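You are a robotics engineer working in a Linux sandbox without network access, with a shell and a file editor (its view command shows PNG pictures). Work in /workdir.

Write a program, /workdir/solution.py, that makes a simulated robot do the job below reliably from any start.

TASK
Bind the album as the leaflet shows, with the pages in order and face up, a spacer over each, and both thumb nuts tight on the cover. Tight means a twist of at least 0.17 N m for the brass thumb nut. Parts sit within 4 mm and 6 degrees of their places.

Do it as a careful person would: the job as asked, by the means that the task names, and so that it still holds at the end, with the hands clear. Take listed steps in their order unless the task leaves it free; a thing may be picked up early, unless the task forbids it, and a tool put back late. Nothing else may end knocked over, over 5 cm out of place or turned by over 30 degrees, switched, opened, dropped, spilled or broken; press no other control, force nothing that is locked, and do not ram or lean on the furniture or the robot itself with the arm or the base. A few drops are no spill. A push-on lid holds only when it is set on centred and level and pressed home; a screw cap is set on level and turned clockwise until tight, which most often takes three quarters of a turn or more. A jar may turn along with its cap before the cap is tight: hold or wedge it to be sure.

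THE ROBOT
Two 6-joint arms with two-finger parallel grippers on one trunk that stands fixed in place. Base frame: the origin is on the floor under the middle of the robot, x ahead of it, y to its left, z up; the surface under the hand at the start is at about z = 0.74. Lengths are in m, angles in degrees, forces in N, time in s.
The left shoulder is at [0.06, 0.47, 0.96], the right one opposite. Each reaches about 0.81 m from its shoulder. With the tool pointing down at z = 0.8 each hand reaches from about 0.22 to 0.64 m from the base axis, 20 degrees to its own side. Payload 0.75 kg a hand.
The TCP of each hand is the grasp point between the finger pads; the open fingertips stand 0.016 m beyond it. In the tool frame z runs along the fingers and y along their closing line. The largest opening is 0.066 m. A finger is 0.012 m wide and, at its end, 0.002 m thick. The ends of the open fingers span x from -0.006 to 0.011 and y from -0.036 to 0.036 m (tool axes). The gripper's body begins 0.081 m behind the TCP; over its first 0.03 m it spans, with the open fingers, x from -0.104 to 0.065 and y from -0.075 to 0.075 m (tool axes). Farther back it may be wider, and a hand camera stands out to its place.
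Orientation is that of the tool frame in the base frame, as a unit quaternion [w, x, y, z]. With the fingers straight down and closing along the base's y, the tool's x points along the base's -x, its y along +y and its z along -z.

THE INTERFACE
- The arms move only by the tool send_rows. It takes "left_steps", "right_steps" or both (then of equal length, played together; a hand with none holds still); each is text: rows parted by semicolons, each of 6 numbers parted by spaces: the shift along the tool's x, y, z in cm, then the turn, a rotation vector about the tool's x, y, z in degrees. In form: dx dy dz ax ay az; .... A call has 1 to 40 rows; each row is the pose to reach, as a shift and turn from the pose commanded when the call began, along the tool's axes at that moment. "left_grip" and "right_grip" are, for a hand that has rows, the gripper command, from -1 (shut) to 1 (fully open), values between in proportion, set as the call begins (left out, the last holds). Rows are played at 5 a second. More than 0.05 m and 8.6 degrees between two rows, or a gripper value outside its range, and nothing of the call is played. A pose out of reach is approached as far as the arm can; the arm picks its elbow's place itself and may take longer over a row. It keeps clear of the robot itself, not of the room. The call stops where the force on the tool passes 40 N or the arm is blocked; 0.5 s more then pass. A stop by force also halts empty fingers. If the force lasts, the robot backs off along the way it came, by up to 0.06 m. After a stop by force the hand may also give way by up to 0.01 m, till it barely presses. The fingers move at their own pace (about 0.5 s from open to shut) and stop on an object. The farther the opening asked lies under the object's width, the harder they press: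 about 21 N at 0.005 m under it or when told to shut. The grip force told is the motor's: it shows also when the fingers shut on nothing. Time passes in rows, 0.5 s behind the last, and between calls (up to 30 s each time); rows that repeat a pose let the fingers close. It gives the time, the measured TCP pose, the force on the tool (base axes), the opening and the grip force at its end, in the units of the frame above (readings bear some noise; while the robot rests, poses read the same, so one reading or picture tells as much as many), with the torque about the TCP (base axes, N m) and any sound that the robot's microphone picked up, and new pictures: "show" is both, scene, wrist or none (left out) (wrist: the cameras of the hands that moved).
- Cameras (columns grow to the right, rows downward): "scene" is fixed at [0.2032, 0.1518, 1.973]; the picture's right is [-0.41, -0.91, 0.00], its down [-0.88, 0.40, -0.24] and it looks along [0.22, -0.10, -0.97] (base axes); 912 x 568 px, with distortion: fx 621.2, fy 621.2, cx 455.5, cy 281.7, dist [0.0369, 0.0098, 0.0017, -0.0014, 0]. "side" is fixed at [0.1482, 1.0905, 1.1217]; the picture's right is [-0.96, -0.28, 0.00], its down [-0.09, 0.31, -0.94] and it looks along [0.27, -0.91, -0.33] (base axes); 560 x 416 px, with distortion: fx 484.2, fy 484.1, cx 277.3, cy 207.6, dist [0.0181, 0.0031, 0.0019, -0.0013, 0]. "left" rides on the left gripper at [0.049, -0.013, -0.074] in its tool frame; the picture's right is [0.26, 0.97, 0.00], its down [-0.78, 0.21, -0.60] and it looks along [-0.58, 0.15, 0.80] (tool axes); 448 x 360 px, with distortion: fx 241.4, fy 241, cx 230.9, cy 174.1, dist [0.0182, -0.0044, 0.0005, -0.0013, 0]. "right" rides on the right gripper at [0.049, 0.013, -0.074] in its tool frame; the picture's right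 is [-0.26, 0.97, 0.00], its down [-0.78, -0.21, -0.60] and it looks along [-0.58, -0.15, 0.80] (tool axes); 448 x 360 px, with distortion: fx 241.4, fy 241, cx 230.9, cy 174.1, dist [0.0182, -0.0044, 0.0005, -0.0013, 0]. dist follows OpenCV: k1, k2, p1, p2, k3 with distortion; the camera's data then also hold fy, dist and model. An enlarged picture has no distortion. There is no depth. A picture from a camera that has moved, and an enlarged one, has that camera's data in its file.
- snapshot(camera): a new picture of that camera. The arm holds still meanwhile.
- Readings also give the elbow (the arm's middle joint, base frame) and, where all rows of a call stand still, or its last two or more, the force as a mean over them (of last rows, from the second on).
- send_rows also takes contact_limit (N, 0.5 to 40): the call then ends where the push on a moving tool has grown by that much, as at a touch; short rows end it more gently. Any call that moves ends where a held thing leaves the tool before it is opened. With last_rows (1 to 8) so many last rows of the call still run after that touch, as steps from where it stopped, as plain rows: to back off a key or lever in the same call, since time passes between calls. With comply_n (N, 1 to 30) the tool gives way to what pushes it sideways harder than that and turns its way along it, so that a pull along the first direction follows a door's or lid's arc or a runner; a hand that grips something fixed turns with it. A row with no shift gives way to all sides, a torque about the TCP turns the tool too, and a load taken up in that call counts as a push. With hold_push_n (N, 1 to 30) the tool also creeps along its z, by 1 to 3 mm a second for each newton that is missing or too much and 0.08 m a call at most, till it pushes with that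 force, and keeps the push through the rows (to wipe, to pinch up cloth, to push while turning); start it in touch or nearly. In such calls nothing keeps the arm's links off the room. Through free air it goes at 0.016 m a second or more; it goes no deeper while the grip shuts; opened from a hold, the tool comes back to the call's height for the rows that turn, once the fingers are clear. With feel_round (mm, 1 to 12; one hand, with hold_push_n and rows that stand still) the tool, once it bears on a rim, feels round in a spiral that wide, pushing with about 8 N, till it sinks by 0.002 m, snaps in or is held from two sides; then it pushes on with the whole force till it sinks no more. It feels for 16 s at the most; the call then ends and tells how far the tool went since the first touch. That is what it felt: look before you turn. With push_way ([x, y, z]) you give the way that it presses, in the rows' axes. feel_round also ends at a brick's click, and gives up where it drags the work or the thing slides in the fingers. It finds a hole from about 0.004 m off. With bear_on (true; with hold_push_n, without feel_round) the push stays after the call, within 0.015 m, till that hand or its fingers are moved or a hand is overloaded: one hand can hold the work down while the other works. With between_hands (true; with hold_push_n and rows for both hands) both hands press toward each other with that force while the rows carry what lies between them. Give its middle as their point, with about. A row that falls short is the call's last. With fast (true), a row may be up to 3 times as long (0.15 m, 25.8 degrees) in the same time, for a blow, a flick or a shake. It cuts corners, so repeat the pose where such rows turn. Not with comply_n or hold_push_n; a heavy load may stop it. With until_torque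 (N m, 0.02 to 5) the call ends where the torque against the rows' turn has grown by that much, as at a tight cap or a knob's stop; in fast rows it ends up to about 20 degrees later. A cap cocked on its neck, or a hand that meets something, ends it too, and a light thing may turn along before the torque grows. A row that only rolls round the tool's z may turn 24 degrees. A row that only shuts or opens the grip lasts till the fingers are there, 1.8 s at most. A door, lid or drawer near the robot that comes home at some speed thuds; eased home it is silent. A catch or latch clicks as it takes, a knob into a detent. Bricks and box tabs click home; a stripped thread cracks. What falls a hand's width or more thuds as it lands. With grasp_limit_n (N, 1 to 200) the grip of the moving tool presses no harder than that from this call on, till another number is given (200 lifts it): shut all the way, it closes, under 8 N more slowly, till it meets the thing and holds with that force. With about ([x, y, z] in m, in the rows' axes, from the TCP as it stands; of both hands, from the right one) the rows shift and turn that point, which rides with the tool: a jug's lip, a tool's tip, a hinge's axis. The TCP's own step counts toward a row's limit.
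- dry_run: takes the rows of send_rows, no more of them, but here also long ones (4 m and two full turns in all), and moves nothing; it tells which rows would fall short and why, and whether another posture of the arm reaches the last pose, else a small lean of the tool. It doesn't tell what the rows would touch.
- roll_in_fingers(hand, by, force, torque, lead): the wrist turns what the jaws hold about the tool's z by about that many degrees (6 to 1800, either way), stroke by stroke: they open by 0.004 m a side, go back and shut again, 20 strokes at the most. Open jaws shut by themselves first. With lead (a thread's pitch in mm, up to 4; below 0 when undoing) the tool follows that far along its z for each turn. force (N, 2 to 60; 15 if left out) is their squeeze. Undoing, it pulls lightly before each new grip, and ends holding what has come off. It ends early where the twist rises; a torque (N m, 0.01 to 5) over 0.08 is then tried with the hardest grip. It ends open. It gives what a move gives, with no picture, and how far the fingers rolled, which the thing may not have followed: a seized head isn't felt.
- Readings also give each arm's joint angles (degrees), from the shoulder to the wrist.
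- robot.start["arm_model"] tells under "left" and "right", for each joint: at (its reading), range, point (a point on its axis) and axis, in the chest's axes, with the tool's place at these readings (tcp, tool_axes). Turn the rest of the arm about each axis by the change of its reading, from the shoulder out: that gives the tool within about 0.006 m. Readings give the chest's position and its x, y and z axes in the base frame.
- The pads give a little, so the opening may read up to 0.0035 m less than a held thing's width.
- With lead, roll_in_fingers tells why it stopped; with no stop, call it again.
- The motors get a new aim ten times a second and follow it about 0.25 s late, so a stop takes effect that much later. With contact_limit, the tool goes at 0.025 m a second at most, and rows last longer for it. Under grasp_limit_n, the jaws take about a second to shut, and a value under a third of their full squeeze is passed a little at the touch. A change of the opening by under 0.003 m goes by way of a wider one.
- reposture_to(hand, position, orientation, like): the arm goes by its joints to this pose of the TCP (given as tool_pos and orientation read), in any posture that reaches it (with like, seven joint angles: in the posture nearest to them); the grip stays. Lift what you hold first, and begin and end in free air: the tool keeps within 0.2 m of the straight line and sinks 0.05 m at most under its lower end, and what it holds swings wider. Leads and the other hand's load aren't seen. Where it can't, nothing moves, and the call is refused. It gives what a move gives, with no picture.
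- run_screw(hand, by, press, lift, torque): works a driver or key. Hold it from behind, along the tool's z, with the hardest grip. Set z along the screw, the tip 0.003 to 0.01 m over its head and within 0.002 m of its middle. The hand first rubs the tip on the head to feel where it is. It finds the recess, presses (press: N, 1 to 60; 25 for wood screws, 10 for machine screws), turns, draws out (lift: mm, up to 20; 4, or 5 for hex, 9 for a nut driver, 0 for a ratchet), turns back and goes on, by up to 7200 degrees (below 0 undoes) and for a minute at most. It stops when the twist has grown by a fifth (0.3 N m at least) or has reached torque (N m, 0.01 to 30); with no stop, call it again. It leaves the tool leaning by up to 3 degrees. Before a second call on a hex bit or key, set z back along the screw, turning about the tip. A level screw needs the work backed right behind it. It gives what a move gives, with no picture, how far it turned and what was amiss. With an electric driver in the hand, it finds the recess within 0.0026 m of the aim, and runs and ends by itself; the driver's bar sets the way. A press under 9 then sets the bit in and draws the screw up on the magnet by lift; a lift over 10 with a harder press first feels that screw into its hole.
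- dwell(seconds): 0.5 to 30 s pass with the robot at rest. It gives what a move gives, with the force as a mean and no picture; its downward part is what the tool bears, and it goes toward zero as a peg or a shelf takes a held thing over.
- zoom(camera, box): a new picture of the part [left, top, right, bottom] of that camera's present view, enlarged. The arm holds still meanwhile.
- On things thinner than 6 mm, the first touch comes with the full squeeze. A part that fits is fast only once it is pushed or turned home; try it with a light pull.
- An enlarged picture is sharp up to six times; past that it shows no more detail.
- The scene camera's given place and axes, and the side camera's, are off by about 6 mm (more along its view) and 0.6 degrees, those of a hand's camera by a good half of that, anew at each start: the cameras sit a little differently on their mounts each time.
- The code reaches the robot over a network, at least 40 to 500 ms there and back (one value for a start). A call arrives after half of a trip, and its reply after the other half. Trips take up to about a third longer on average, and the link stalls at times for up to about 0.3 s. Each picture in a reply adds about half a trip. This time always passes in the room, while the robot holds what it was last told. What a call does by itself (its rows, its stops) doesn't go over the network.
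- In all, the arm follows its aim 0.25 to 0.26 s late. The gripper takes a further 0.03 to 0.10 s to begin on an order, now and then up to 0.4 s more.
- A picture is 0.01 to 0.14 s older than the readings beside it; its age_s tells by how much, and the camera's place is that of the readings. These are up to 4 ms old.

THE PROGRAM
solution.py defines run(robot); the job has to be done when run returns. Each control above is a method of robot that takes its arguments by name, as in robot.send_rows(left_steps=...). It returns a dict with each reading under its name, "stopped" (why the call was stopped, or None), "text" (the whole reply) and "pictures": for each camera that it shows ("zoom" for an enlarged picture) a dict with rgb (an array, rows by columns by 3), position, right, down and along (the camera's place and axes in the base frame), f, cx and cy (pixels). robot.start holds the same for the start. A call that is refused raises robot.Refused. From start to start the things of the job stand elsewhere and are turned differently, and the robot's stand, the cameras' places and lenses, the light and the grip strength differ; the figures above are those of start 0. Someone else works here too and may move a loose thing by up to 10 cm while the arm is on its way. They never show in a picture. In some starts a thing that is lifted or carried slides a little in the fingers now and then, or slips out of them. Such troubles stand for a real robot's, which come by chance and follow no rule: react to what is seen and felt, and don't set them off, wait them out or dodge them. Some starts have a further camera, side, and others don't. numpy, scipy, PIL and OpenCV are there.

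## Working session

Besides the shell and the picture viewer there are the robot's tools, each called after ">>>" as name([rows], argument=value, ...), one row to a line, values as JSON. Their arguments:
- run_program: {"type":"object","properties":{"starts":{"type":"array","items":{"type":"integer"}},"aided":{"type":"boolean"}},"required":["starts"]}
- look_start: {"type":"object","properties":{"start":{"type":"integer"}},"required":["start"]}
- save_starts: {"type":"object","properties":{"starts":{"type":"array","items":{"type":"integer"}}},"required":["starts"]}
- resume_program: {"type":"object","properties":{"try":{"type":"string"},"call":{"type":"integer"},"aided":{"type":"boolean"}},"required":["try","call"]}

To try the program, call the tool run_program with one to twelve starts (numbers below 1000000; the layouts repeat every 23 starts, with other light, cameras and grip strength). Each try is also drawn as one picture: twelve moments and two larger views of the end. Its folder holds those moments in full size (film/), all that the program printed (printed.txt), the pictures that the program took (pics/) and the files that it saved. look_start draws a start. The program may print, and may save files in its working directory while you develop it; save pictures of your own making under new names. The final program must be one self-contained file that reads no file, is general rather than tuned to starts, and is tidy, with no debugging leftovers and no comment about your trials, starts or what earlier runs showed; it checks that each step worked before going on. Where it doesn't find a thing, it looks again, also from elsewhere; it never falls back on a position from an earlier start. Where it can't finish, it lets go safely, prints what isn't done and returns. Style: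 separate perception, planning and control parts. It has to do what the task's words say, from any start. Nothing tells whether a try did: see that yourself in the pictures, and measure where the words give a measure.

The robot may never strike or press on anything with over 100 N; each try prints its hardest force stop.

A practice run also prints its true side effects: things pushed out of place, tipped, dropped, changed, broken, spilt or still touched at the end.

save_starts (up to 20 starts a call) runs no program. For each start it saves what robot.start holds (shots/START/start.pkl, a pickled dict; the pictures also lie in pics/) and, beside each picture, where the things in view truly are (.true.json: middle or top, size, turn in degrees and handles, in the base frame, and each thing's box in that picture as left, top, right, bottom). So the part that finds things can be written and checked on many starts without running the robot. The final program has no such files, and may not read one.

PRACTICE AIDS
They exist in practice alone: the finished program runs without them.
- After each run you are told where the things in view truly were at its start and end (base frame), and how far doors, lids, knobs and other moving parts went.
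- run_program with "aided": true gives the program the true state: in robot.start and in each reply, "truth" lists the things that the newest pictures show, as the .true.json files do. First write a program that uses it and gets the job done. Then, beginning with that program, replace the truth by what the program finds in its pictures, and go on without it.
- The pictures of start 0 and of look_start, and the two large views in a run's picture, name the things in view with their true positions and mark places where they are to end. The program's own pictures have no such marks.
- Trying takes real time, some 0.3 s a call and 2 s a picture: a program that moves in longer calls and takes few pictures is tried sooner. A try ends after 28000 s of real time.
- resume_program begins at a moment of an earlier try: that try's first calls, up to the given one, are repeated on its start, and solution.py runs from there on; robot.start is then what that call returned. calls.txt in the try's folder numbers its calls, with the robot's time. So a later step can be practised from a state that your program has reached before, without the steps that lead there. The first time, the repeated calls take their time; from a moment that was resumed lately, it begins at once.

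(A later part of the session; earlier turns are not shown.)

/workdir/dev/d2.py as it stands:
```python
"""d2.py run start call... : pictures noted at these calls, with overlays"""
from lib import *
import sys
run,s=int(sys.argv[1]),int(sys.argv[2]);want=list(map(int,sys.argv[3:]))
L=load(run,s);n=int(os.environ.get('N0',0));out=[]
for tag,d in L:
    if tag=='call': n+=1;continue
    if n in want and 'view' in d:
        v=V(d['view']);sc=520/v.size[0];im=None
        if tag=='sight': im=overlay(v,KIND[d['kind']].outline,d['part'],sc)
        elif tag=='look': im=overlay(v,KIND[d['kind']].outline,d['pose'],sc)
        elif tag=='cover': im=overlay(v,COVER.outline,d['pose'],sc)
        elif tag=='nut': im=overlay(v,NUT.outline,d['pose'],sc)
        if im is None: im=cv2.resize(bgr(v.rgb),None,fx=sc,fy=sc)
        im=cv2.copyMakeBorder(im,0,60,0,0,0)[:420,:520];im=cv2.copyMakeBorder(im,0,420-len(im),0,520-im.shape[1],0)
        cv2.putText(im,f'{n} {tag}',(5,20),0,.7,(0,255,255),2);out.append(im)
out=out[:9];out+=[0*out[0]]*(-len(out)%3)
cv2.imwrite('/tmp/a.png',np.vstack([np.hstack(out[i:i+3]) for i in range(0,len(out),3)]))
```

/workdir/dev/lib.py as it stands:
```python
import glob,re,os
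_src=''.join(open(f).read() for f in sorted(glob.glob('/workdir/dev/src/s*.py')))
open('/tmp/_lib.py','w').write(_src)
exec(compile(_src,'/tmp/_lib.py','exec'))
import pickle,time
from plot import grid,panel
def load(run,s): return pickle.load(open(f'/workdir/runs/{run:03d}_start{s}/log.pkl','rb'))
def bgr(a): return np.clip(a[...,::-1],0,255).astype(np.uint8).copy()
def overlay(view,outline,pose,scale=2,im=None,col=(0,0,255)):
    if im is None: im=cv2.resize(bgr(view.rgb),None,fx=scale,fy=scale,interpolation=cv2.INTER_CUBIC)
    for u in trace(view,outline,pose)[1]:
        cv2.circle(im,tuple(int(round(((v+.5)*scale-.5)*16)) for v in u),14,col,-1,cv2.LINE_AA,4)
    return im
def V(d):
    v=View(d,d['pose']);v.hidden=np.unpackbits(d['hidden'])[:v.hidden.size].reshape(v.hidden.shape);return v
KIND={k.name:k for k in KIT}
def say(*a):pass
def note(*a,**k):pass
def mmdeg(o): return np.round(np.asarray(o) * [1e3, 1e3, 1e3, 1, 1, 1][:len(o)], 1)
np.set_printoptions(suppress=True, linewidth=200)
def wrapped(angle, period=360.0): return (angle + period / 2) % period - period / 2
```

```bash
cd /workdir/dev; cat > i2.py <<'E'
from lib import *
import sys
run,s,a,b=map(int,sys.argv[1:5]);key=sys.argv[5]
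L=load(run,s);n=0;last=None
for tag,d in L:
    if tag=='call':
        n+=1
        if a<=n<=b:
            r=d['reply']
            print(n,d['name'],np.round(r.get('right_tool_pos',[0]),4),r.get('right_opening'),[(t['centre'],t['yaw'],t['tilt']) for t in r.get('truth',[]) if key in t['name']])
E
python i2.py 48 127 54 59 orange; python i2.py 48 127 428 436 nut; python i2.py 48 134 206 236 purple; sed -n '/\[20[0-9]\]/,/\[26[0-9]\]/p' ../runs/048_start134/say.txt | cut -c1-200; python d2.py 48 127 430 434; cp /tmp/a.png /tmp/b.png; python d2.py 48 128 166 168 174 178; cp /tmp/a.png /tmp/c.png;  python d2.py 48 134 209 211 221 233 236
```

```text
54 send_rows [ 0.3505 -0.0806  0.8406] 0.0655 [([0.375, -0.067, 0.745], -179.0, 0)]
55 send_rows [ 0.3548 -0.0709  0.7914] 0.0655 [([0.398, -0.054, 0.745], -179.0, 0)]
56 send_rows [ 0.3578 -0.0673  0.7775] 0.0505 [([0.425, -0.041, 0.745], -179.0, 0)]
57 send_rows [ 0.3577 -0.0672  0.7629] 0.0505 [([0.425, -0.041, 0.745], -179.0, 0)]
58 send_rows [ 0.3577 -0.0675  0.7617] 0.0 [([0.425, -0.041, 0.745], -179.0, 0)]
59 reposture_to [ 0.3577 -0.0675  0.7617] 0.0 [([0.425, -0.041, 0.745], -179.0, 0)]
428 zoom [0] None [([0.345, -0.235, 0.819], 175.0, 1), ([0.311, 0.096, 0.746], -170.0, 0)]
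429 send_rows [ 0.3423 -0.2328  0.8364] 0.023 [([0.345, -0.236, 0.824], 176.0, 5), ([0.311, 0.096, 0.746], -170.0, 0)]
430 zoom [0] None [([0.345, -0.236, 0.824], 176.0, 5), ([0.311, 0.096, 0.746], -170.0, 0)]
431 send_rows [ 0.3413 -0.23    0.8329] 0.023 [([0.344, -0.233, 0.821], 176.0, 5), ([0.311, 0.096, 0.746], -170.0, 0)]
432 send_rows [ 0.3415 -0.2308  0.832 ] 0.023 [([0.344, -0.234, 0.82], 176.0, 5), ([0.311, 0.096, 0.746], -170.0, 0)]
433 send_rows [ 0.3404 -0.2285  0.826 ] 0.0216 [([0.344, -0.232, 0.817], -165.0, 29), ([0.311, 0.096, 0.746], -170.0, 0)]
434 zoom [0] None [([0.344, -0.232, 0.817], -165.0, 29), ([0.311, 0.096, 0.746], -170.0, 0)]
435 reposture_to [ 0.3406 -0.2285  0.8258] 0.0216 [([0.344, -0.232, 0.817], -165.0, 29), ([0.311, 0.096, 0.746], -170.0, 0)]
436 send_rows [ 0.4848 -0.3681  0.7792] 0.0216 [([0.485, -0.37, 0.771], 175.0, 29), ([0.311, 0.096, 0.746], -170.0, 0)]
206 send_rows [ 0.4924 -0.3032  0.8432] 0.033 [([0.487, -0.285, 0.826], -71.0, 1)]
207 zoom [0] None [([0.488, -0.285, 0.826], -71.0, 1)]
208 send_rows [ 0.4962 -0.3084  0.8397] 0.033 [([0.491, -0.291, 0.823], -71.0, 0)]
209 send_rows [ 0.495  -0.3072  0.8376] 0.033 [([0.49, -0.29, 0.821], -71.0, 0)]
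210 send_rows [ 0.4953 -0.3093  0.8391] 0.033 [([0.49, -0.292, 0.823], -71.0, 1)]
211 send_rows [ 0.4952 -0.3074  0.8374] 0.033 [([0.489, -0.29, 0.821], -71.0, 1)]
212 send_rows [ 0.4951 -0.3076  0.8389] 0.033 [([0.49, -0.29, 0.822], -71.0, 0)]
213 send_rows [ 0.4927 -0.3078  0.8379] 0.033 [([0.487, -0.29, 0.821], -71.0, 1)]
214 send_rows [ 0.4949 -0.3063  0.838 ] 0.033 [([0.489, -0.289, 0.821], -71.0, 1)]
215 send_rows [ 0.4939 -0.3077  0.8378] 0.033 [([0.488, -0.29, 0.821], -71.0, 1)]
216 send_rows [ 0.4955 -0.3081  0.8385] 0.033 [([0.49, -0.29, 0.822], -71.0, 1)]
217 send_rows [ 0.4948 -0.3079  0.8374] 0.0275 [([0.491, -0.29, 0.82], -54.0, 1)]
218 send_rows [ 0.4949 -0.3065  0.8381] 0.0275 [([0.492, -0.288, 0.821], -54.0, 1)]
219 send_rows [ 0.4931 -0.307   0.8394] 0.0275 [([0.49, -0.289, 0.822], -54.0, 1)]
220 send_rows [ 0.494  -0.3063  0.8328] 0.0269 [([0.491, -0.287, 0.816], -53.0, 2)]
221 zoom [0] None [([0.491, -0.287, 0.816], -53.0, 2)]
222 send_rows [ 0.4948 -0.3079  0.8405] 0.0269 [([0.492, -0.289, 0.824], -53.0, 2)]
223 send_rows [ 0.4933 -0.3076  0.839 ] 0.0266 [([0.491, -0.289, 0.822], -53.0, 2)]
224 send_rows [ 0.493  -0.3074  0.8386] 0.0266 [([0.49, -0.289, 0.822], -53.0, 2)]
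225 reposture_to [ 0.4926 -0.3075  0.8386] 0.0266 [([0.49, -0.289, 0.822], -53.0, 2)]
226 send_rows [ 0.2851 -0.007   0.7814] 0.0266 [([0.292, 0.009, 0.764], -71.0, 2)]
227 send_rows [ 0.2844 -0.0084  0.7626] 0.0259 [([0.292, 0.008, 0.745], -72.0, 0)]
228 send_rows [ 0.2847 -0.0082  0.7592] 0.0509 [([0.292, 0.008, 0.745], -72.0, 0)]
229 send_rows [ 0.2852 -0.0071  0.7915] 0.0509 [([0.292, 0.008, 0.745], -72.0, 0)]
230 send_rows [ 0.1833 -0.7779  0.9757] 0.0659 [([0.292, 0.008, 0.745], -72.0, 0)]
231 send_rows [ 0.1213 -0.7827  0.9861] 0.0659 [([0.292, 0.008, 0.745], -72.0, 0)]
232 reposture_to [ 0.1214 -0.7823  0.9793] 0.0659 [([0.292, 0.008, 0.745], -72.0, 0)]
233 snapshot [0] None [([0.292, 0.008, 0.745], -72.0, 0)]
234 send_rows [ 0.1206 -0.7813  0.9788] 0.0659 [([0.292, 0.008, 0.745], -72.0, 0)]
235 send_rows [ 0.1204 -0.7811  0.9788] 0.0659 [([0.292, 0.008, 0.745], -72.0, 0)]
236 zoom [0] None [([0.292, 0.008, 0.745], -72.0, 0)]
[200] grasp off [-0.8  0.5  1.1 -0.1  0.2 -0.1]
[201] closed 0.033 32.3 off [-1.1  0.6 -0.2  0.   0.1 -0. ]
[204] post True [-2.8  0.9 -1.9 -1.1] [-0.4 -0.1 -0.7 -0.1  0.1  0. ]
[205] sight purple page share 0.77 0.85 rel [-1.8  0.1 81.5 -4.9 -0.7  0.7] surprise [-1.7  1.  -5.9 -4.8 -0.8  0.7] album [ 0.4 -0.1  0.4 -0.2]
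[207] sight purple page share 0.96 0.82 rel [-4.8 -0.1 81.2  1.7  0.3  0.2] surprise [-3.1  1.2  2.3  1.9  0.4  0.2] album [-0.1 -0.2 -0.1 -0. ]
[208]   settle [[1.83, -0.88, 1.94], [1.77, -0.73, 2.48]]
[209]   settle [[0.85, 0.3, -0.83], [0.85, 0.29, -0.42]]
[210]   settle [[1.2, -1.67, 0.98], [1.24, -1.8, 1.14]]
[211]   settle [[0.92, 0.11, -0.66], [0.92, 0.09, -0.64]]
[212]   settle [[0.88, -0.03, 0.9], [0.88, -0.04, 1.18]]
[213]   settle [[-1.45, -0.14, 0.03], [-1.41, -0.27, 0.05]]
[214]   settle [[0.34, 1.08, 0.25], [0.29, 1.21, 0.02]]
[215]   settle [[-0.66, -0.48, -0.5], [-0.75, -0.23, -0.36]]
[216]   settle [[1.34, -0.53, 0.33], [1.39, -0.67, 0.22]]
[217]   settle [[0.84, -0.1, -0.47], [0.93, -0.38, -0.45]]
[218]   settle [[0.67, 0.98, -0.2], [0.68, 0.96, -0.05]]
[219]   settle [[-1.33, 0.4, 1.34], [-1.36, 0.49, 1.36]]
[221] sight purple page share 0.41 0.67 rel [-23.  -12.7  65.9  -0.6   0.5  -0.3] surprise [-21.7 -12.9  -4.4  -0.6   0.5  -0.3] album [0.4 0.  0.  0.3]
[222] TROUBLE threading the purple page the purple page is not in the hand as it should be 
[227] placed 0.0259 [-1.5 -1.6  2.5 -0.1  0.1  0.1]
[233] map album 0.62 [-3.2  0.4  0.   0.   0.  -0.3]
[233] map 9 of 9 []
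[235] post True [-2.8  0.9 -2.  -1.1] [-1.   0.1 -0.2  0.1  0.2 -0.4]
[236] sight purple page share 0.64 0.78 rel [17.2  4.  30.5 -1.9  9.6 -2.3] surprise [17.2  4.   3.5 -1.9  9.6 -2.3] album [ 0.4 -0.2  0.3  0.1]
[237] sight purple page share 0.62 0.81 rel [13.2  0.2 17.2 -0.5  0.8 -0.1] surprise [13.2  0.2 -9.8 -0.5  0.8 -0.1] album [-0.1  0.1  0.1 -0.1]
[237] move purple page right tilt 0  [0.294 0.006] -> None
[241] look right purple page grid True quality 1.80 moved [-6.7  6.2  0.4 -0.1 -0.1 -0.1] err [-0.9 -3.2 -1.9 -0.5]
[242] look right purple page grid True quality 1.79 moved [ 0.6 -0.1 -0.3  0.1 -0.  -0.1] err [-1.6 -3.1 -1.8 -0.3]
[244] grasp off [-0.6 -1.3 -0.2 -0.1  0.2 -0.2]
[245] closed 0.033 32.7 off [-0.3 -1.4 -0.5 -0.3  0.2 -0.1]
[248] post True [-2.8  0.9 -2.  -1.1] [ 0.2 -0.1 -0.6 -0.1 -0.   0.2]
[249] sight purple page share 0.96 0.84 rel [-1.7 -1.  84.4 -0.7 -0.1 -0.4] surprise [ 0.1 -0.5 -3.7 -0.7 -0.  -0. ] album [ 0.2  0.1  0.5 -0.2]
[251] sight purple page share 0.96 0.83 rel [-0.7 -0.4 81.  -0.2  0.   0.1] surprise [ 0.4  1.4  2.9  0.2 -0.   0. ] album [ 0.1 -0.1 -0.1  0. ]
[252]   settle [[1.91, -0.82, 0.92], [1.9, -0.8, 1.1]]
[253]   settle [[-0.75, -0.34, -1.15], [-0.76, -0.32, -1.22]]
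[254]   settle [[1.12, 1.26, 1.01], [1.11, 1.29, 1.32]]
[255]   settle [[0.68, 0.18, 0.96], [0.67, 0.19, 0.64]]
[256]   settle [[-0.53, 0.26, 0.52], [-0.58, 0.4, 0.7]]
[257]   settle [[0.61, -0.18, -0.04], [0.64, -0.27, 0.02]]
[258]   settle [[-0.24, -0.24, -0.28], [-0.15, -0.49, -0.34]]
[260] sight purple page share 0.98 0.80 rel [-0.3  0.  68.2  0.2  0.1 -0.2] surprise [-0.5 -0.1  0.5  0.   0.1  0.1] album [-0.1  0.2 -0.2  0.1]
```

View /tmp/b.png

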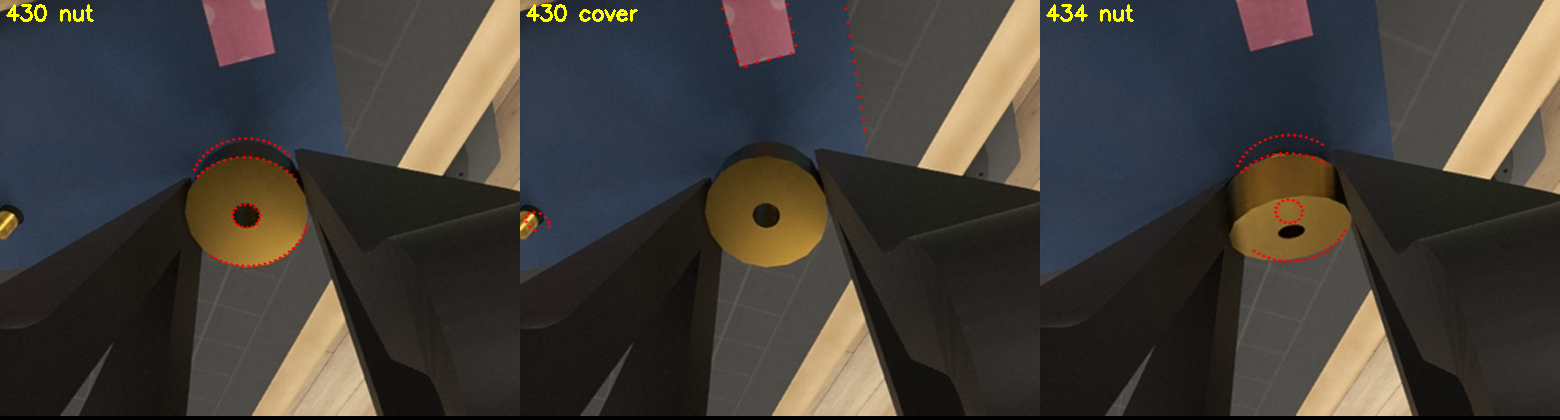

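View /tmp/c.png

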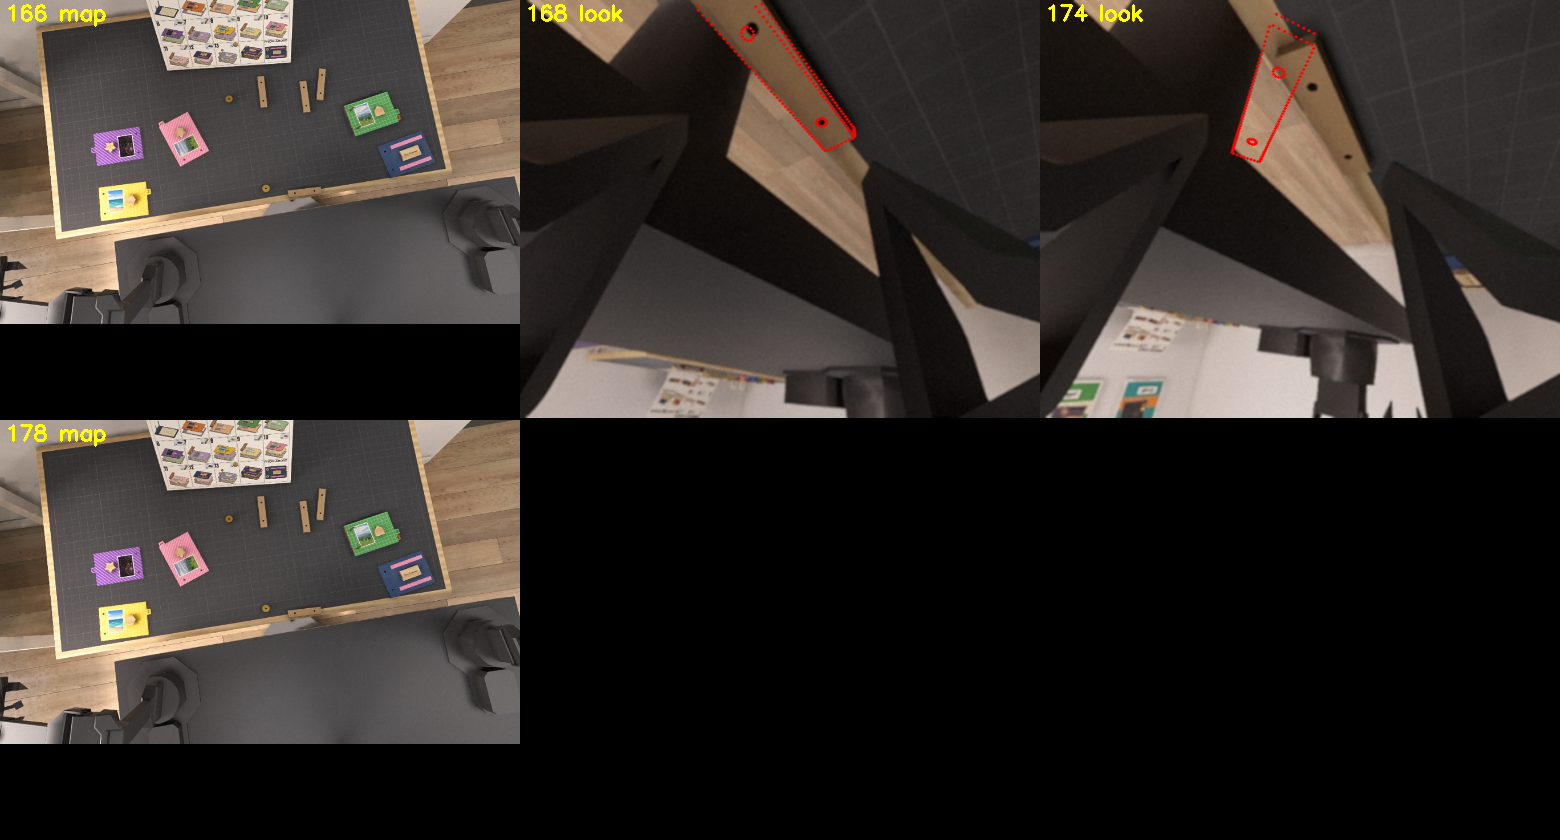

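```bash
cd /workdir; grep -E "move|scan|TROUBLE|look left spacer|map [0-9]" runs/048_start128/say.txt | cut -c1-170 | sed -n 18,80p; for r in runs/0[34]*_start{13,59,105,36,82}; do [ -f $r/say.txt ] && (echo $r; grep -A2 -E "move spacer .*\[ ?0.2[23]" $r/say.txt | cut -c1-170); done; cat dev/src/s3x_sight.py
```

```text
[54] move orange page left tilt 0  [0.292 0.37 ] -> (array([0.375, 0.074]), -105)
[55] look left orange page grid True quality 1.73 moved [ 6.7  2.5  0.4 -0.2 -0.1 -0.1] err [ 0.   0.9 -0.2  0.5]
[56] look left orange page grid True quality 1.76 moved [ 0.1  0.5 -0.2  0.1 -0.   0.1] err [-0.4  0.8 -0.1  0.6]
[63] move orange page right tilt 0  [0.364 0.01 ] -> None
[67] look right orange page grid True quality 1.81 moved [  3.3 -12.1   0.2  -0.1  -0.    0.1] err [-1.5  3.8 -1.2 -0. ]
[68] look right orange page grid True quality 1.78 moved [-0.4  0.5  0.1  0.1 -0.   0.1] err [-1.6  3.7 -1.3 -0.2]
[99] move spacer right tilt 0  [ 0.448 -0.418] -> None
[100] look right spacer grid True quality 1.86 moved [ 6.9 -0.5  0.1  0.   0.  -0.1] err [-1.6  1.8 -3.5 -0.5]
[101] look right spacer grid True quality 1.85 moved [ 0.2  0.6 -0.  -0.   0.1 -0. ] err [-1.3  1.7 -3.5 -0.7]
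[135] move green page right tilt 0  [ 0.587 -0.382] -> None
[136] look right green page grid True quality 1.82 moved [6.6 0.7 0.  0.  0.  0.1] err [-0.7  2.1 -3.5 -0.1]
[137] look right green page grid True quality 1.77 moved [-0.1  0.3 -0.5  0.3 -0.1  0.4] err [-2.1  2.  -3.6 -0.1]
[166] map 10 of 10 [('spacer', np.float64(0.6))]
[166] move spacer left tilt -18 rough [0.224 0.009] -> (array([ 0.282, -0.052]), 15)
[168] look left spacer grid True quality 1.02 moved [5.1 2.9 0.  0.  0.  2.9] err [ 0.1  0.  -0.3  0.7]
[168] TROUBLE threading the spacer the spacer is not where it was 
[173] map 10 of 10 [('spacer', np.float64(0.6))]
[173] move spacer left tilt -26 rough [0.224 0.009] -> (array([ 0.297, -0.132]), 15)
[174] look left spacer grid True quality 0.84 moved [-28.8  29.   -0.   -0.    0.  132.1] err [-0.1 -0.2  0.2  0.6]
[174] TROUBLE threading the spacer the spacer is not where it was 
[178] map 9 of 10 []
[178] move spacer right tilt 18  [ 0.573 -0.11 ] -> (array([ 0.297, -0.112]), -30)
[180] look right spacer grid True quality 1.88 moved [10.6 -5.5  0.2  0.   0.   0.4] err [-0.3  2.8 -1.3  0.8]
[180] move spacer right tilt 18 rough [ 0.583 -0.115] -> (array([ 0.297, -0.132]), -30)
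[181] look right spacer grid True quality 1.88 moved [ 0.3 -0.2  0.1 -0.   0.  -0. ] err [-0.4  2.8 -1.4  0.6]
[182] look right spacer grid True quality 1.88 moved [-0.1  0.4  0.2  0.   0.  -0. ] err [-0.2  2.9 -1.3  0.6]
[189] move spacer right tilt 0  [ 0.305 -0.134] -> None
[190] look right spacer grid True quality 1.85 moved [-2.7 -1.9  0.2  0.  -0.   0.2] err [-1.1  3.5 -1.2 -0.6]
[191] look right spacer grid True quality 1.84 moved [ 0.2  0.   0.3 -0.   0.  -0.1] err [-1.2  3.4 -1.2 -0.6]
[229] map 8 of 9 []
[229] move purple page left tilt 0  [0.473 0.597] -> (array([ 0.244, -0.012]), 0)
[230] look left purple page grid True quality 1.79 moved [ 7.3  1.4  0.3  0.3 -0.1  0.1] err [-0.1  1.   0.5  0.7]
[231] look left purple page grid True quality 1.81 moved [ 0.   0.5 -0.  -0.1  0.  -0.1] err [-0.4  0.9  0.4  0.6]
[238] move purple page right tilt 0  [ 0.319 -0.01 ] -> None
[242] look right purple page grid True quality 1.43 moved [ 5.2 -7.4  0.4  0.1 -0.3 -2.8] err [-1.6  3.6 -0.6 -0.2]
[243] look right purple page grid True quality 1.34 moved [-0.5 -0.6  0.3 -0.   0.   0.3] err [-2.2  3.5 -0.8 -0.4]
[271] map 7 of 8 []
[271] move spacer right tilt 18 rough [ 0.539 -0.048] -> (array([ 0.297, -0.112]), -30)
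[273] look right spacer grid True quality 1.75 moved [11.8 -6.5  0.1  0.   0.   0.3] err [-0.4  2.9 -0.9  0.7]
[274] look right spacer grid True quality 1.84 moved [-0.4  0.6  0.2  0.  -0.  -0.2] err [-0.2  3.  -1.1  0.6]
[281] move spacer right tilt 0  [ 0.305 -0.116] -> None
[282] look right spacer grid True quality 1.86 moved [ 0.  -2.8  0.2  0.   0.  -0.3] err [-1.4  3.6 -1.  -0.4]
[283] look right spacer grid True quality 1.84 moved [-0.2  0.3  0.3 -0.1  0.1 -0.1] err [-1.4  3.5 -1.  -0.6]
[315] map 6 of 7 []
[315] move yellow page left tilt 0  [0.29  0.588] -> (array([0.378, 0.006]), -165)
[316] look left yellow page grid True quality 1.72 moved [ 7.2  1.8  0.5 -0.1 -0.1  0. ] err [-0.2  1.1  0.5  0.7]
[317] look left yellow page grid True quality 1.70 moved [-0.1  0.   0.   0.1  0.   0. ] err [-0.2  0.9  0.5  0.5]
[324] move yellow page right tilt 0  [ 0.319 -0.01 ] -> None
[328] look right yellow page grid True quality 1.47 moved [  4.2 -14.8   1.4  -0.4   0.5   0.4] err [-2.   3.4 -1.  -0.2]
[329] look right yellow page grid True quality 1.46 moved [-1.3  1.3  0.7  0.  -0.2  1.7] err [-2.1  3.5 -1.2 -0.4]
[371] map 5 of 6 []
[371] move spacer left tilt -18 rough [0.579 0.091] -> (array([ 0.357, -0.052]), 30)
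[373] look left spacer grid True quality 1.83 moved [ 8.1  2.9  0.3  0.  -0.1 -0.1] err [ 0.2  0.5 -0.5  1. ]
[374] look left spacer grid True quality 1.79 moved [-0.6  0.6  0.5 -0.   0.1  0.1] err [ 0.3  0.7 -0.2  1. ]
[381] move spacer right tilt 0  [ 0.364 -0.05 ] -> None
[385] look right spacer grid True quality 1.84 moved [  1.6 -12.5   0.3   0.    0.   -0.2] err [-1.6  3.2 -0.8 -0.3]
[386] look right spacer grid True quality 1.79 moved [-0.5  0.4  0.2 -0.1 -0.1 -0.1] err [-1.3  3.2 -1.  -0.4]
[419] map 4 of 5 []
[419] move pink page left tilt 0  [0.469 0.377] -> (array([ 0.244, -0.012]), 0)
[420] look left pink page grid True quality 1.80 moved [ 7.   1.8  0.3 -0.  -0.2  0.1] err [-0.3  0.8 -0.3  0.7]
[421] look left pink page grid True quality 1.75 moved [ 0.1  0.5 -0.1 -0.   0.1 -0.1] err [-0.6  0.8 -0.4  0.7]
[428] move pink page right tilt 0  [ 0.319 -0.01 ] -> None
[432] look right pink page grid True quality 1.52 moved [ 4.2 -8.6  0.3  0.  -0.3 -2.5] err [-2.   3.7 -0.7 -0.2]
runs/039_start13
runs/041_start13
[161] move spacer right tilt 18 rough [0.235 0.014] -> (array([ 0.309, -0.108]), -30)
[163] look right spacer grid True quality 1.63 moved [  3.7 -12.1   0.2  -0.   -0.   -0. ] err [-4.7  3.4 -0.3 -0.6]
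[164] look right spacer grid True quality 1.61 moved [ 1.3  2.5  0.1  0.  -0.   0. ] err [-7.3  2.6 -0.1 -0.9]
runs/044_start59
[143] move spacer left tilt -26 rough [0.23 0.01] -> (array([ 0.29 , -0.112]), 15)
[145] look left spacer grid True quality 1.36 moved [ 0.4  2.   0.1 -0.   0.1 -0.2] err [ 0.2 -0.5  0.6  0.3]
[146] look left spacer grid True quality 1.33 moved [ 0.5  0.8  0.4 -0.1  0.1 -0.1] err [ 0.6 -0.6  1.   0.2]


# =============================================================================
# Perception: close views of single parts
# =============================================================================

def best_of(fits):
    """The best of some pairs of a pose and its quality."""
    return max(fits, key=lambda fit: fit[1])


def spot(view, thing, spread):
    """Finds a lying thing near its pose, else farther off and turned any way; gives its pose and a quality."""
    kind, z = thing.kind, thing.pose[2, 3]
    doubt = LYING if view.levelled else UNSURE

    def refined(guess, half):
        yaws = yaw_of(guess.pose) + (np.arange(-9, 10, 3) if kind.period else np.zeros(1))
        match = search(view, kind, guess.middle, (half, half), yaws, z=z)[0]
        pose, share = fit_outline(view, kind.outline, match.pose, doubt, (4, 2.5, 1.5, 1.5))
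        return pose, match.score + share

    best = refined(thing, spread)
    if best[1] < 1.45:
        afar = search(view, kind, thing.middle, (0.08, 0.08), None if kind.period else [yaw_of(thing.pose)], z=z)[0]
        best = best_of([best, refined(afar, 0.008)])
    return best


def spot_in_plane(view, kind, guess, spread, yaws):
    """The best match, on any ground, in the plane of a pose and round its middle, and its score."""
    camera, plane = view.pose, guess @ shift(z=-TABLE)
    view.pose = inverse(plane) @ camera
    match = search(view, kind, kind.middle, (spread, spread), yaws, matcher=edge_matcher)[0]
    view.pose = camera
    return plane @ match.pose, match.score


def unrolled(spacer):
    """A spacer's pose without the roll about its length, which its outline hardly shows."""
    top = shift(z=SPACER.thickness)
    return spacer @ top @ turn(y=np.degrees(np.arctan2(spacer[2, 0], spacer[2, 2]))) @ inverse(top)


def spot_fallen(view, kind, guesses, spread, yaws=None):
    """Finds a thing that may lie on others, raised and tilted, from several guesses; gives its pose and a quality."""
    matches = [spot_in_plane(view, kind, guess, spread, yaws) for guess in guesses]
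    fits = []
    for pose, _ in sorted(matches, key=lambda match: lean_of(match[0]) / 300 - match[1])[:6]:
        for reaches in ((8, 6, 4), (2.5, 1.5, 1.5)):
            pose, share = fit_outline(view, kind.outline, pose, LYING if kind is NUT else PROPPED, reaches)
            pose = unrolled(pose) if kind is SPACER else pose
        fits.append((pose, share + spot_in_plane(view, kind, pose, 4 * MM, [0])[1]))
    return best_of(fits)


def resting_poses(kind, middle, others):
    """Ways in which a part may have come to lie near a point, among or on other things."""
    others = [other for other in others if distance_to(other.footprint, middle) < 0.12]
    if kind is NUT:
        levels = {0.0} | {other.top for other in others if other.kind.radius > 0.06}
        return [flat(*middle[:2], 0, TABLE + z) for z in levels]
    highest = POST_TOP + 0.012 if any(other.kind is BACK for other in others) else 0.022
    leans = [(lean * np.cos(way), lean * np.sin(way)) for lean, count in ((0, 1), (14, 6), (28, 8))
             for way in np.arange(count) * 2 * np.pi / count]
    return [shift(*middle[:2], TABLE + z) @ turn(*lean) @ shift(*-kind.middle)
            for z in np.arange(0.004, highest, 0.016) for lean in leans
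            if np.sin(np.radians(np.hypot(*lean))) * 0.5 * kind.radius < z + 0.006]


def sight_album(view, guess, count, reach):
    """Finds the album by all its edges, then the posts finely; gives its pose and the share of edges met."""
    others = view.blocks

    def stack_at(pose):
        view.blocks = others + [block(kind, pose @ shift(z=level_of(index)), -0.3)
                                for index, kind in enumerate(STACK[:count])]
        return pose

    whole, core = album_outline(count, True), album_outline(count, False)
    lean = 0.15 if view.levelled else 1.0
    pose = seek_outline(view, whole, stack_at(flat(*guess[:2, 3], yaw_of(guess))), (reach, reach, 0))
    doubt = (2 * MM, 2 * MM, lean * 3 * MM, lean, lean, 2)
    pose, share = fit_outline(view, whole, stack_at(pose), doubt, (4, 2.5, 1.5))
    pose, _ = fit_outline(view, core, stack_at(pose), [0.3 * MM] * 3 + [0.05, 0.05, 0.2], (2, 1.5, 1.5))
    view.blocks = others
    return pose, share


def track_album(view, guess, count, reach):
    """Finds the album near a guess and, if that fits poorly, farther off and turned."""
    pose, share = sight_album(view, guess, count, reach)
    for enough, far, yaws in ((0.8, 10 * MM, (0, -3, 3)), (0.6, 40 * MM, (0, -6, 6, -12, 12))):
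        if share < enough:
            other = best_of(sight_album(view, guess @ turn(z=yaw), count, far) for yaw in yaws)
            if other[1] > share + 0.06:
                pose, share = other
    return pose, share


def sight_part(view, kind, guess, reach, held, touched):
    """Finds a part at the posts, which may have tipped or slid in the fingers; these hide some of it.

    A spacer's tip looks much like a turn, and is taken for one until the spacer has touched the posts.
    """
    x = kind.grips[0][0][0] / MM
    view.blocks = [(guess, (x - 25, -20, kind.thickness / MM + 0.5), (x + 25, 20, 90))] if held else []
    leans = (0.3, 0.3, 1.5) if kind is SPACER else (1.5, 1.5, 1.5)
    tips = [shift(x * MM) @ turn(y=tip) @ shift(-x * MM) for tip in (-4, 0, 3, 6, 10)]
    if kind is SPACER and touched:
        leans, tips = (3, 0.3, 0.3), [turn(x=tip) for tip in (-12, -6, 0, 6, 12)]
    doubt = (3 * MM, 3 * MM, 3 * MM, *leans)

    def fitted(pose, far):
        if far:
            pose = seek_outline(view, kind.outline, pose, (far, far, far / 2))
        pose, share = fit_outline(view, kind.outline, pose, doubt, (5, 3, 2, 1.5, 1.5))
        return pose, share - np.clip(length(offset(guess, pose)[:3]) / MM - 2, 0, 5) / 60

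    fits = [fitted(guess, 0), fitted(guess, reach)]
    if best_of(fits)[1] < 0.9:
        fits += [fitted(guess @ tip, 6 * MM) for tip in tips]
    if best_of(fits)[1] < 0.75 and held:
        fits += [fitted(guess @ turn(x=roll), 25 * MM) for roll in (-5, 0, 5)]
    if best_of(fits)[1] < 0.93:
        fits += [fitted(pose, far) for pose, _ in sorted(fits, key=lambda fit: -fit[1])[:4] for far in (0, 5 * MM)]
    return best_of(fits)


def sight_cover(view, guess, anew):
    """Finds the cover on the stack; if anew, it may have shifted and turned by more."""
    doubt = (3 * MM, 3 * MM, 1.5 * MM if anew else 0.4 * MM, 0.4, 0.4, 2)

    def fitted(pose, reach):
        pose = seek_outline(view, COVER.outline, pose, (reach, reach, min(reach / 4, 2 * MM)))
        return fit_outline(view, COVER.outline, pose, doubt, (4, 2.5, 1.5, 1.5))

    fits = [fitted(guess, 8 * MM if anew else 4 * MM)]
    if anew and fits[0][1] < 0.65:
        fits += [fitted(guess @ turn(z=yaw), 20 * MM) for yaw in range(-12, 13, 3)]
    return best_of(fits)


def sight_post(view, foot):
    """Finds the end of a post that stands out of the cover."""
    end = Outline().rod(0, 0, 2.38, np.arange(66.5, 72.5, 0.5)).loop(ring(0, 0, 2.2, 12), 72.8, side=-1)
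    return fit_outline(view, end, foot, (MM, MM, 0.01 * MM, 0.01, 0.01, 0.01), (4, 2.5, 1.5, 1.5))


def sight_nut(view, guess, reach, rise):
    """Finds a nut whose lean is known and whose height is known to about a rise."""
    pose = seek_outline(view, NUT.outline, guess, (reach, reach, rise))
    return fit_outline(view, NUT.outline, pose, (3 * MM, 3 * MM, rise / 2, 0.05, 0.05, 0.01), (4, 2.5, 1.5, 1.5))


def lies_collar_up(view, nut):
    """Whether the mouth of a nut's bore, seen at a slant, stands higher than the rim."""
    doubt = (2 * MM, 2 * MM, 0.01 * MM, 0.01, 0.01, 0.01)
    rim, bore = (fit_outline(view, Outline().loop(edge, 12, 1.0), nut, doubt, (3, 2, 1.5))[0] for edge in (DISC, BORE))
    x, y, z = view.eye - carry(nut, NUT.thickness * UP)
    say("collar %.2f" % (np.dot(offset(bore, rim)[:2], [x, y]) * z / (x * x + y * y) / MM))  # DEV
    return np.dot(offset(bore, rim)[:2], [x, y]) * z / (x * x + y * y) > 1.5 * MM
```

```bash
cd /workdir; grep -E "move|scan|TROUBLE|look .* spacer|map [0-9]" runs/048_start128/say.txt | cut -c1-170 | sed -n 81,110p; grep -H "look" runs/04[1-8]_start*/say.txt | awk '{for(i=1;i<=NF;i++) if($i=="quality" && $(i+1)<1.36) print}' | cut -c1-150
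```

```text
[433] look right pink page grid True quality 1.42 moved [ 0.1  0.5  0.4  0.1 -0.  -0.1] err [-2.1  3.7 -0.8 -0.2]
[466] map 3 of 4 []
[467] scan right []
[467] move spacer right tilt 18 rough [ 0.238 -0.001] -> (array([ 0.297, -0.112]), -30)
[468] look right spacer grid True quality 1.69 moved [-1.2 -1.8  0.3 -0.   0.   0.1] err [-1.8  4.5 -0.5 -0.5]
[469] look right spacer grid True quality 1.44 moved [ 6.9 15.8  0.  -0.  -0.1 -0. ] err [-15.7   1.    0.8  -0.8]
[469] move spacer right tilt 10 rough [0.244 0.013] -> (array([ 0.297, -0.092]), -30)
[470] look right spacer grid True quality 1.66 moved [ -5.7 -13.9   0.1   0.    0.    0.1] err [-4.   3.7 -0.1 -0.3]
[471] look right spacer grid True quality 1.57 moved [ 0.  -0.1  0.2 -0.   0.1 -0.1] err [-3.8  3.6 -0.2 -0.6]
[478] move spacer right tilt 0  [ 0.304 -0.096] -> None
[479] look right spacer grid True quality 1.84 moved [2.4 1.1 0.2 0.  0.  0.6] err [-1.7  3.6 -0.8 -0.4]
[480] look right spacer grid True quality 1.82 moved [-0.4  0.4  0.2 -0.1  0.  -0. ] err [-1.7  3.6 -0.8 -0.6]
[505] move cover right tilt 0  [ 0.293 -0.344] -> None
[506] look right cover grid True quality 1.87 moved [ 9.  -3.4 -0.4 -0.1 -0.2 -0.1] err [-0.7  2.5 -2.5 -0.7]
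[507] look right cover grid True quality 1.78 moved [-1.   1.2 -0.2  0.   0.  -0. ] err [-0.8  2.2 -2.6 -1. ]
[531] map 2 of 2 []
[531] move nut left tilt 0  [0.255 0.132] -> (array([0.282, 0.008]), -30)
[532] look left nut grid True quality 1.76 moved [ 7.2  3.2 -0.  -0.   0.  -0.2] err [ 0.3  0.6 -0.5  0.7]
[533] look left nut grid True quality 1.80 moved [ 0.4  0.6 -0.1  0.  -0.   0.3] err [-0.2  0.4 -0.7  0.5]
[540] move nut right tilt 0  [0.289 0.01 ] -> None
[544] look right nut grid True quality 1.80 moved [  6.2 -12.5  -0.1  -0.    0.   -0.3] err [-2.   3.8 -0.3 -0.2]
[545] look right nut grid True quality 1.82 moved [-0.5  0.4 -0.1 -0.  -0.  -0.2] err [-2.2  3.6 -0.4 -0.2]
[630] map 1 of 1 []
[630] move nut left tilt 0  [0.571 0.206] -> (array([ 0.282, -0.012]), -60)
[631] look left nut grid True quality 1.76 moved [ 8.2  2.2  0.  -0.  -0.  -0.1] err [ 0.   0.9 -0.3  0.8]
[632] look left nut grid True quality 1.81 moved [ 0.1  0.2 -0.   0.   0.   0.3] err [-0.4  1.1 -0.3  0.7]
[639] move nut right tilt 0  [ 0.289 -0.01 ] -> None
[643] look right nut grid True quality 1.79 moved [ 8.6 -9.8 -0.   0.  -0.   0.1] err [-1.9  3.7 -0.4 -0.4]
[644] look right nut grid True quality 1.80 moved [-0.4  0.3 -0.  -0.   0.  -0.4] err [-2.   3.7 -0.4 -0.4]
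runs/043_start57/say.txt:[505] look right spacer grid True quality 0.79 moved [38.7 66.4 -0.  -0.   0.  60. ] err [ 2.7  1.6  1.2 -1.9]
runs/044_start59/say.txt:[146] look left spacer grid True quality 1.33 moved [ 0.5  0.8  0.4 -0.1  0.1 -0.1] err [ 0.6 -0.6  1.   0.2]
runs/048_start125/say.txt:[10] look right spacer grid True quality 1.32 moved [-28.4 -65.5   0.1   0.   -0.   -9. ] err [-0.3  3.9  3.1 -3.8]
runs/048_start125/say.txt:[241] look right spacer grid True quality 1.28 moved [-0.7  0.4  0.1 -0.   0.  -0. ] err [-0.4  4.5  1.3 -4.9]
runs/048_start128/say.txt:[168] look left spacer grid True quality 1.02 moved [5.1 2.9 0.  0.  0.  2.9] err [ 0.1  0.  -0.3  0.7]
runs/048_start128/say.txt:[174] look left spacer grid True quality 0.84 moved [-28.8  29.   -0.   -0.    0.  132.1] err [-0.1 -0.2  0.2  0.6]
runs/048_start128/say.txt:[243] look right purple page grid True quality 1.34 moved [-0.5 -0.6  0.3 -0.   0.   0.3] err [-2.2  3.5 -0.8 -0.4]
```

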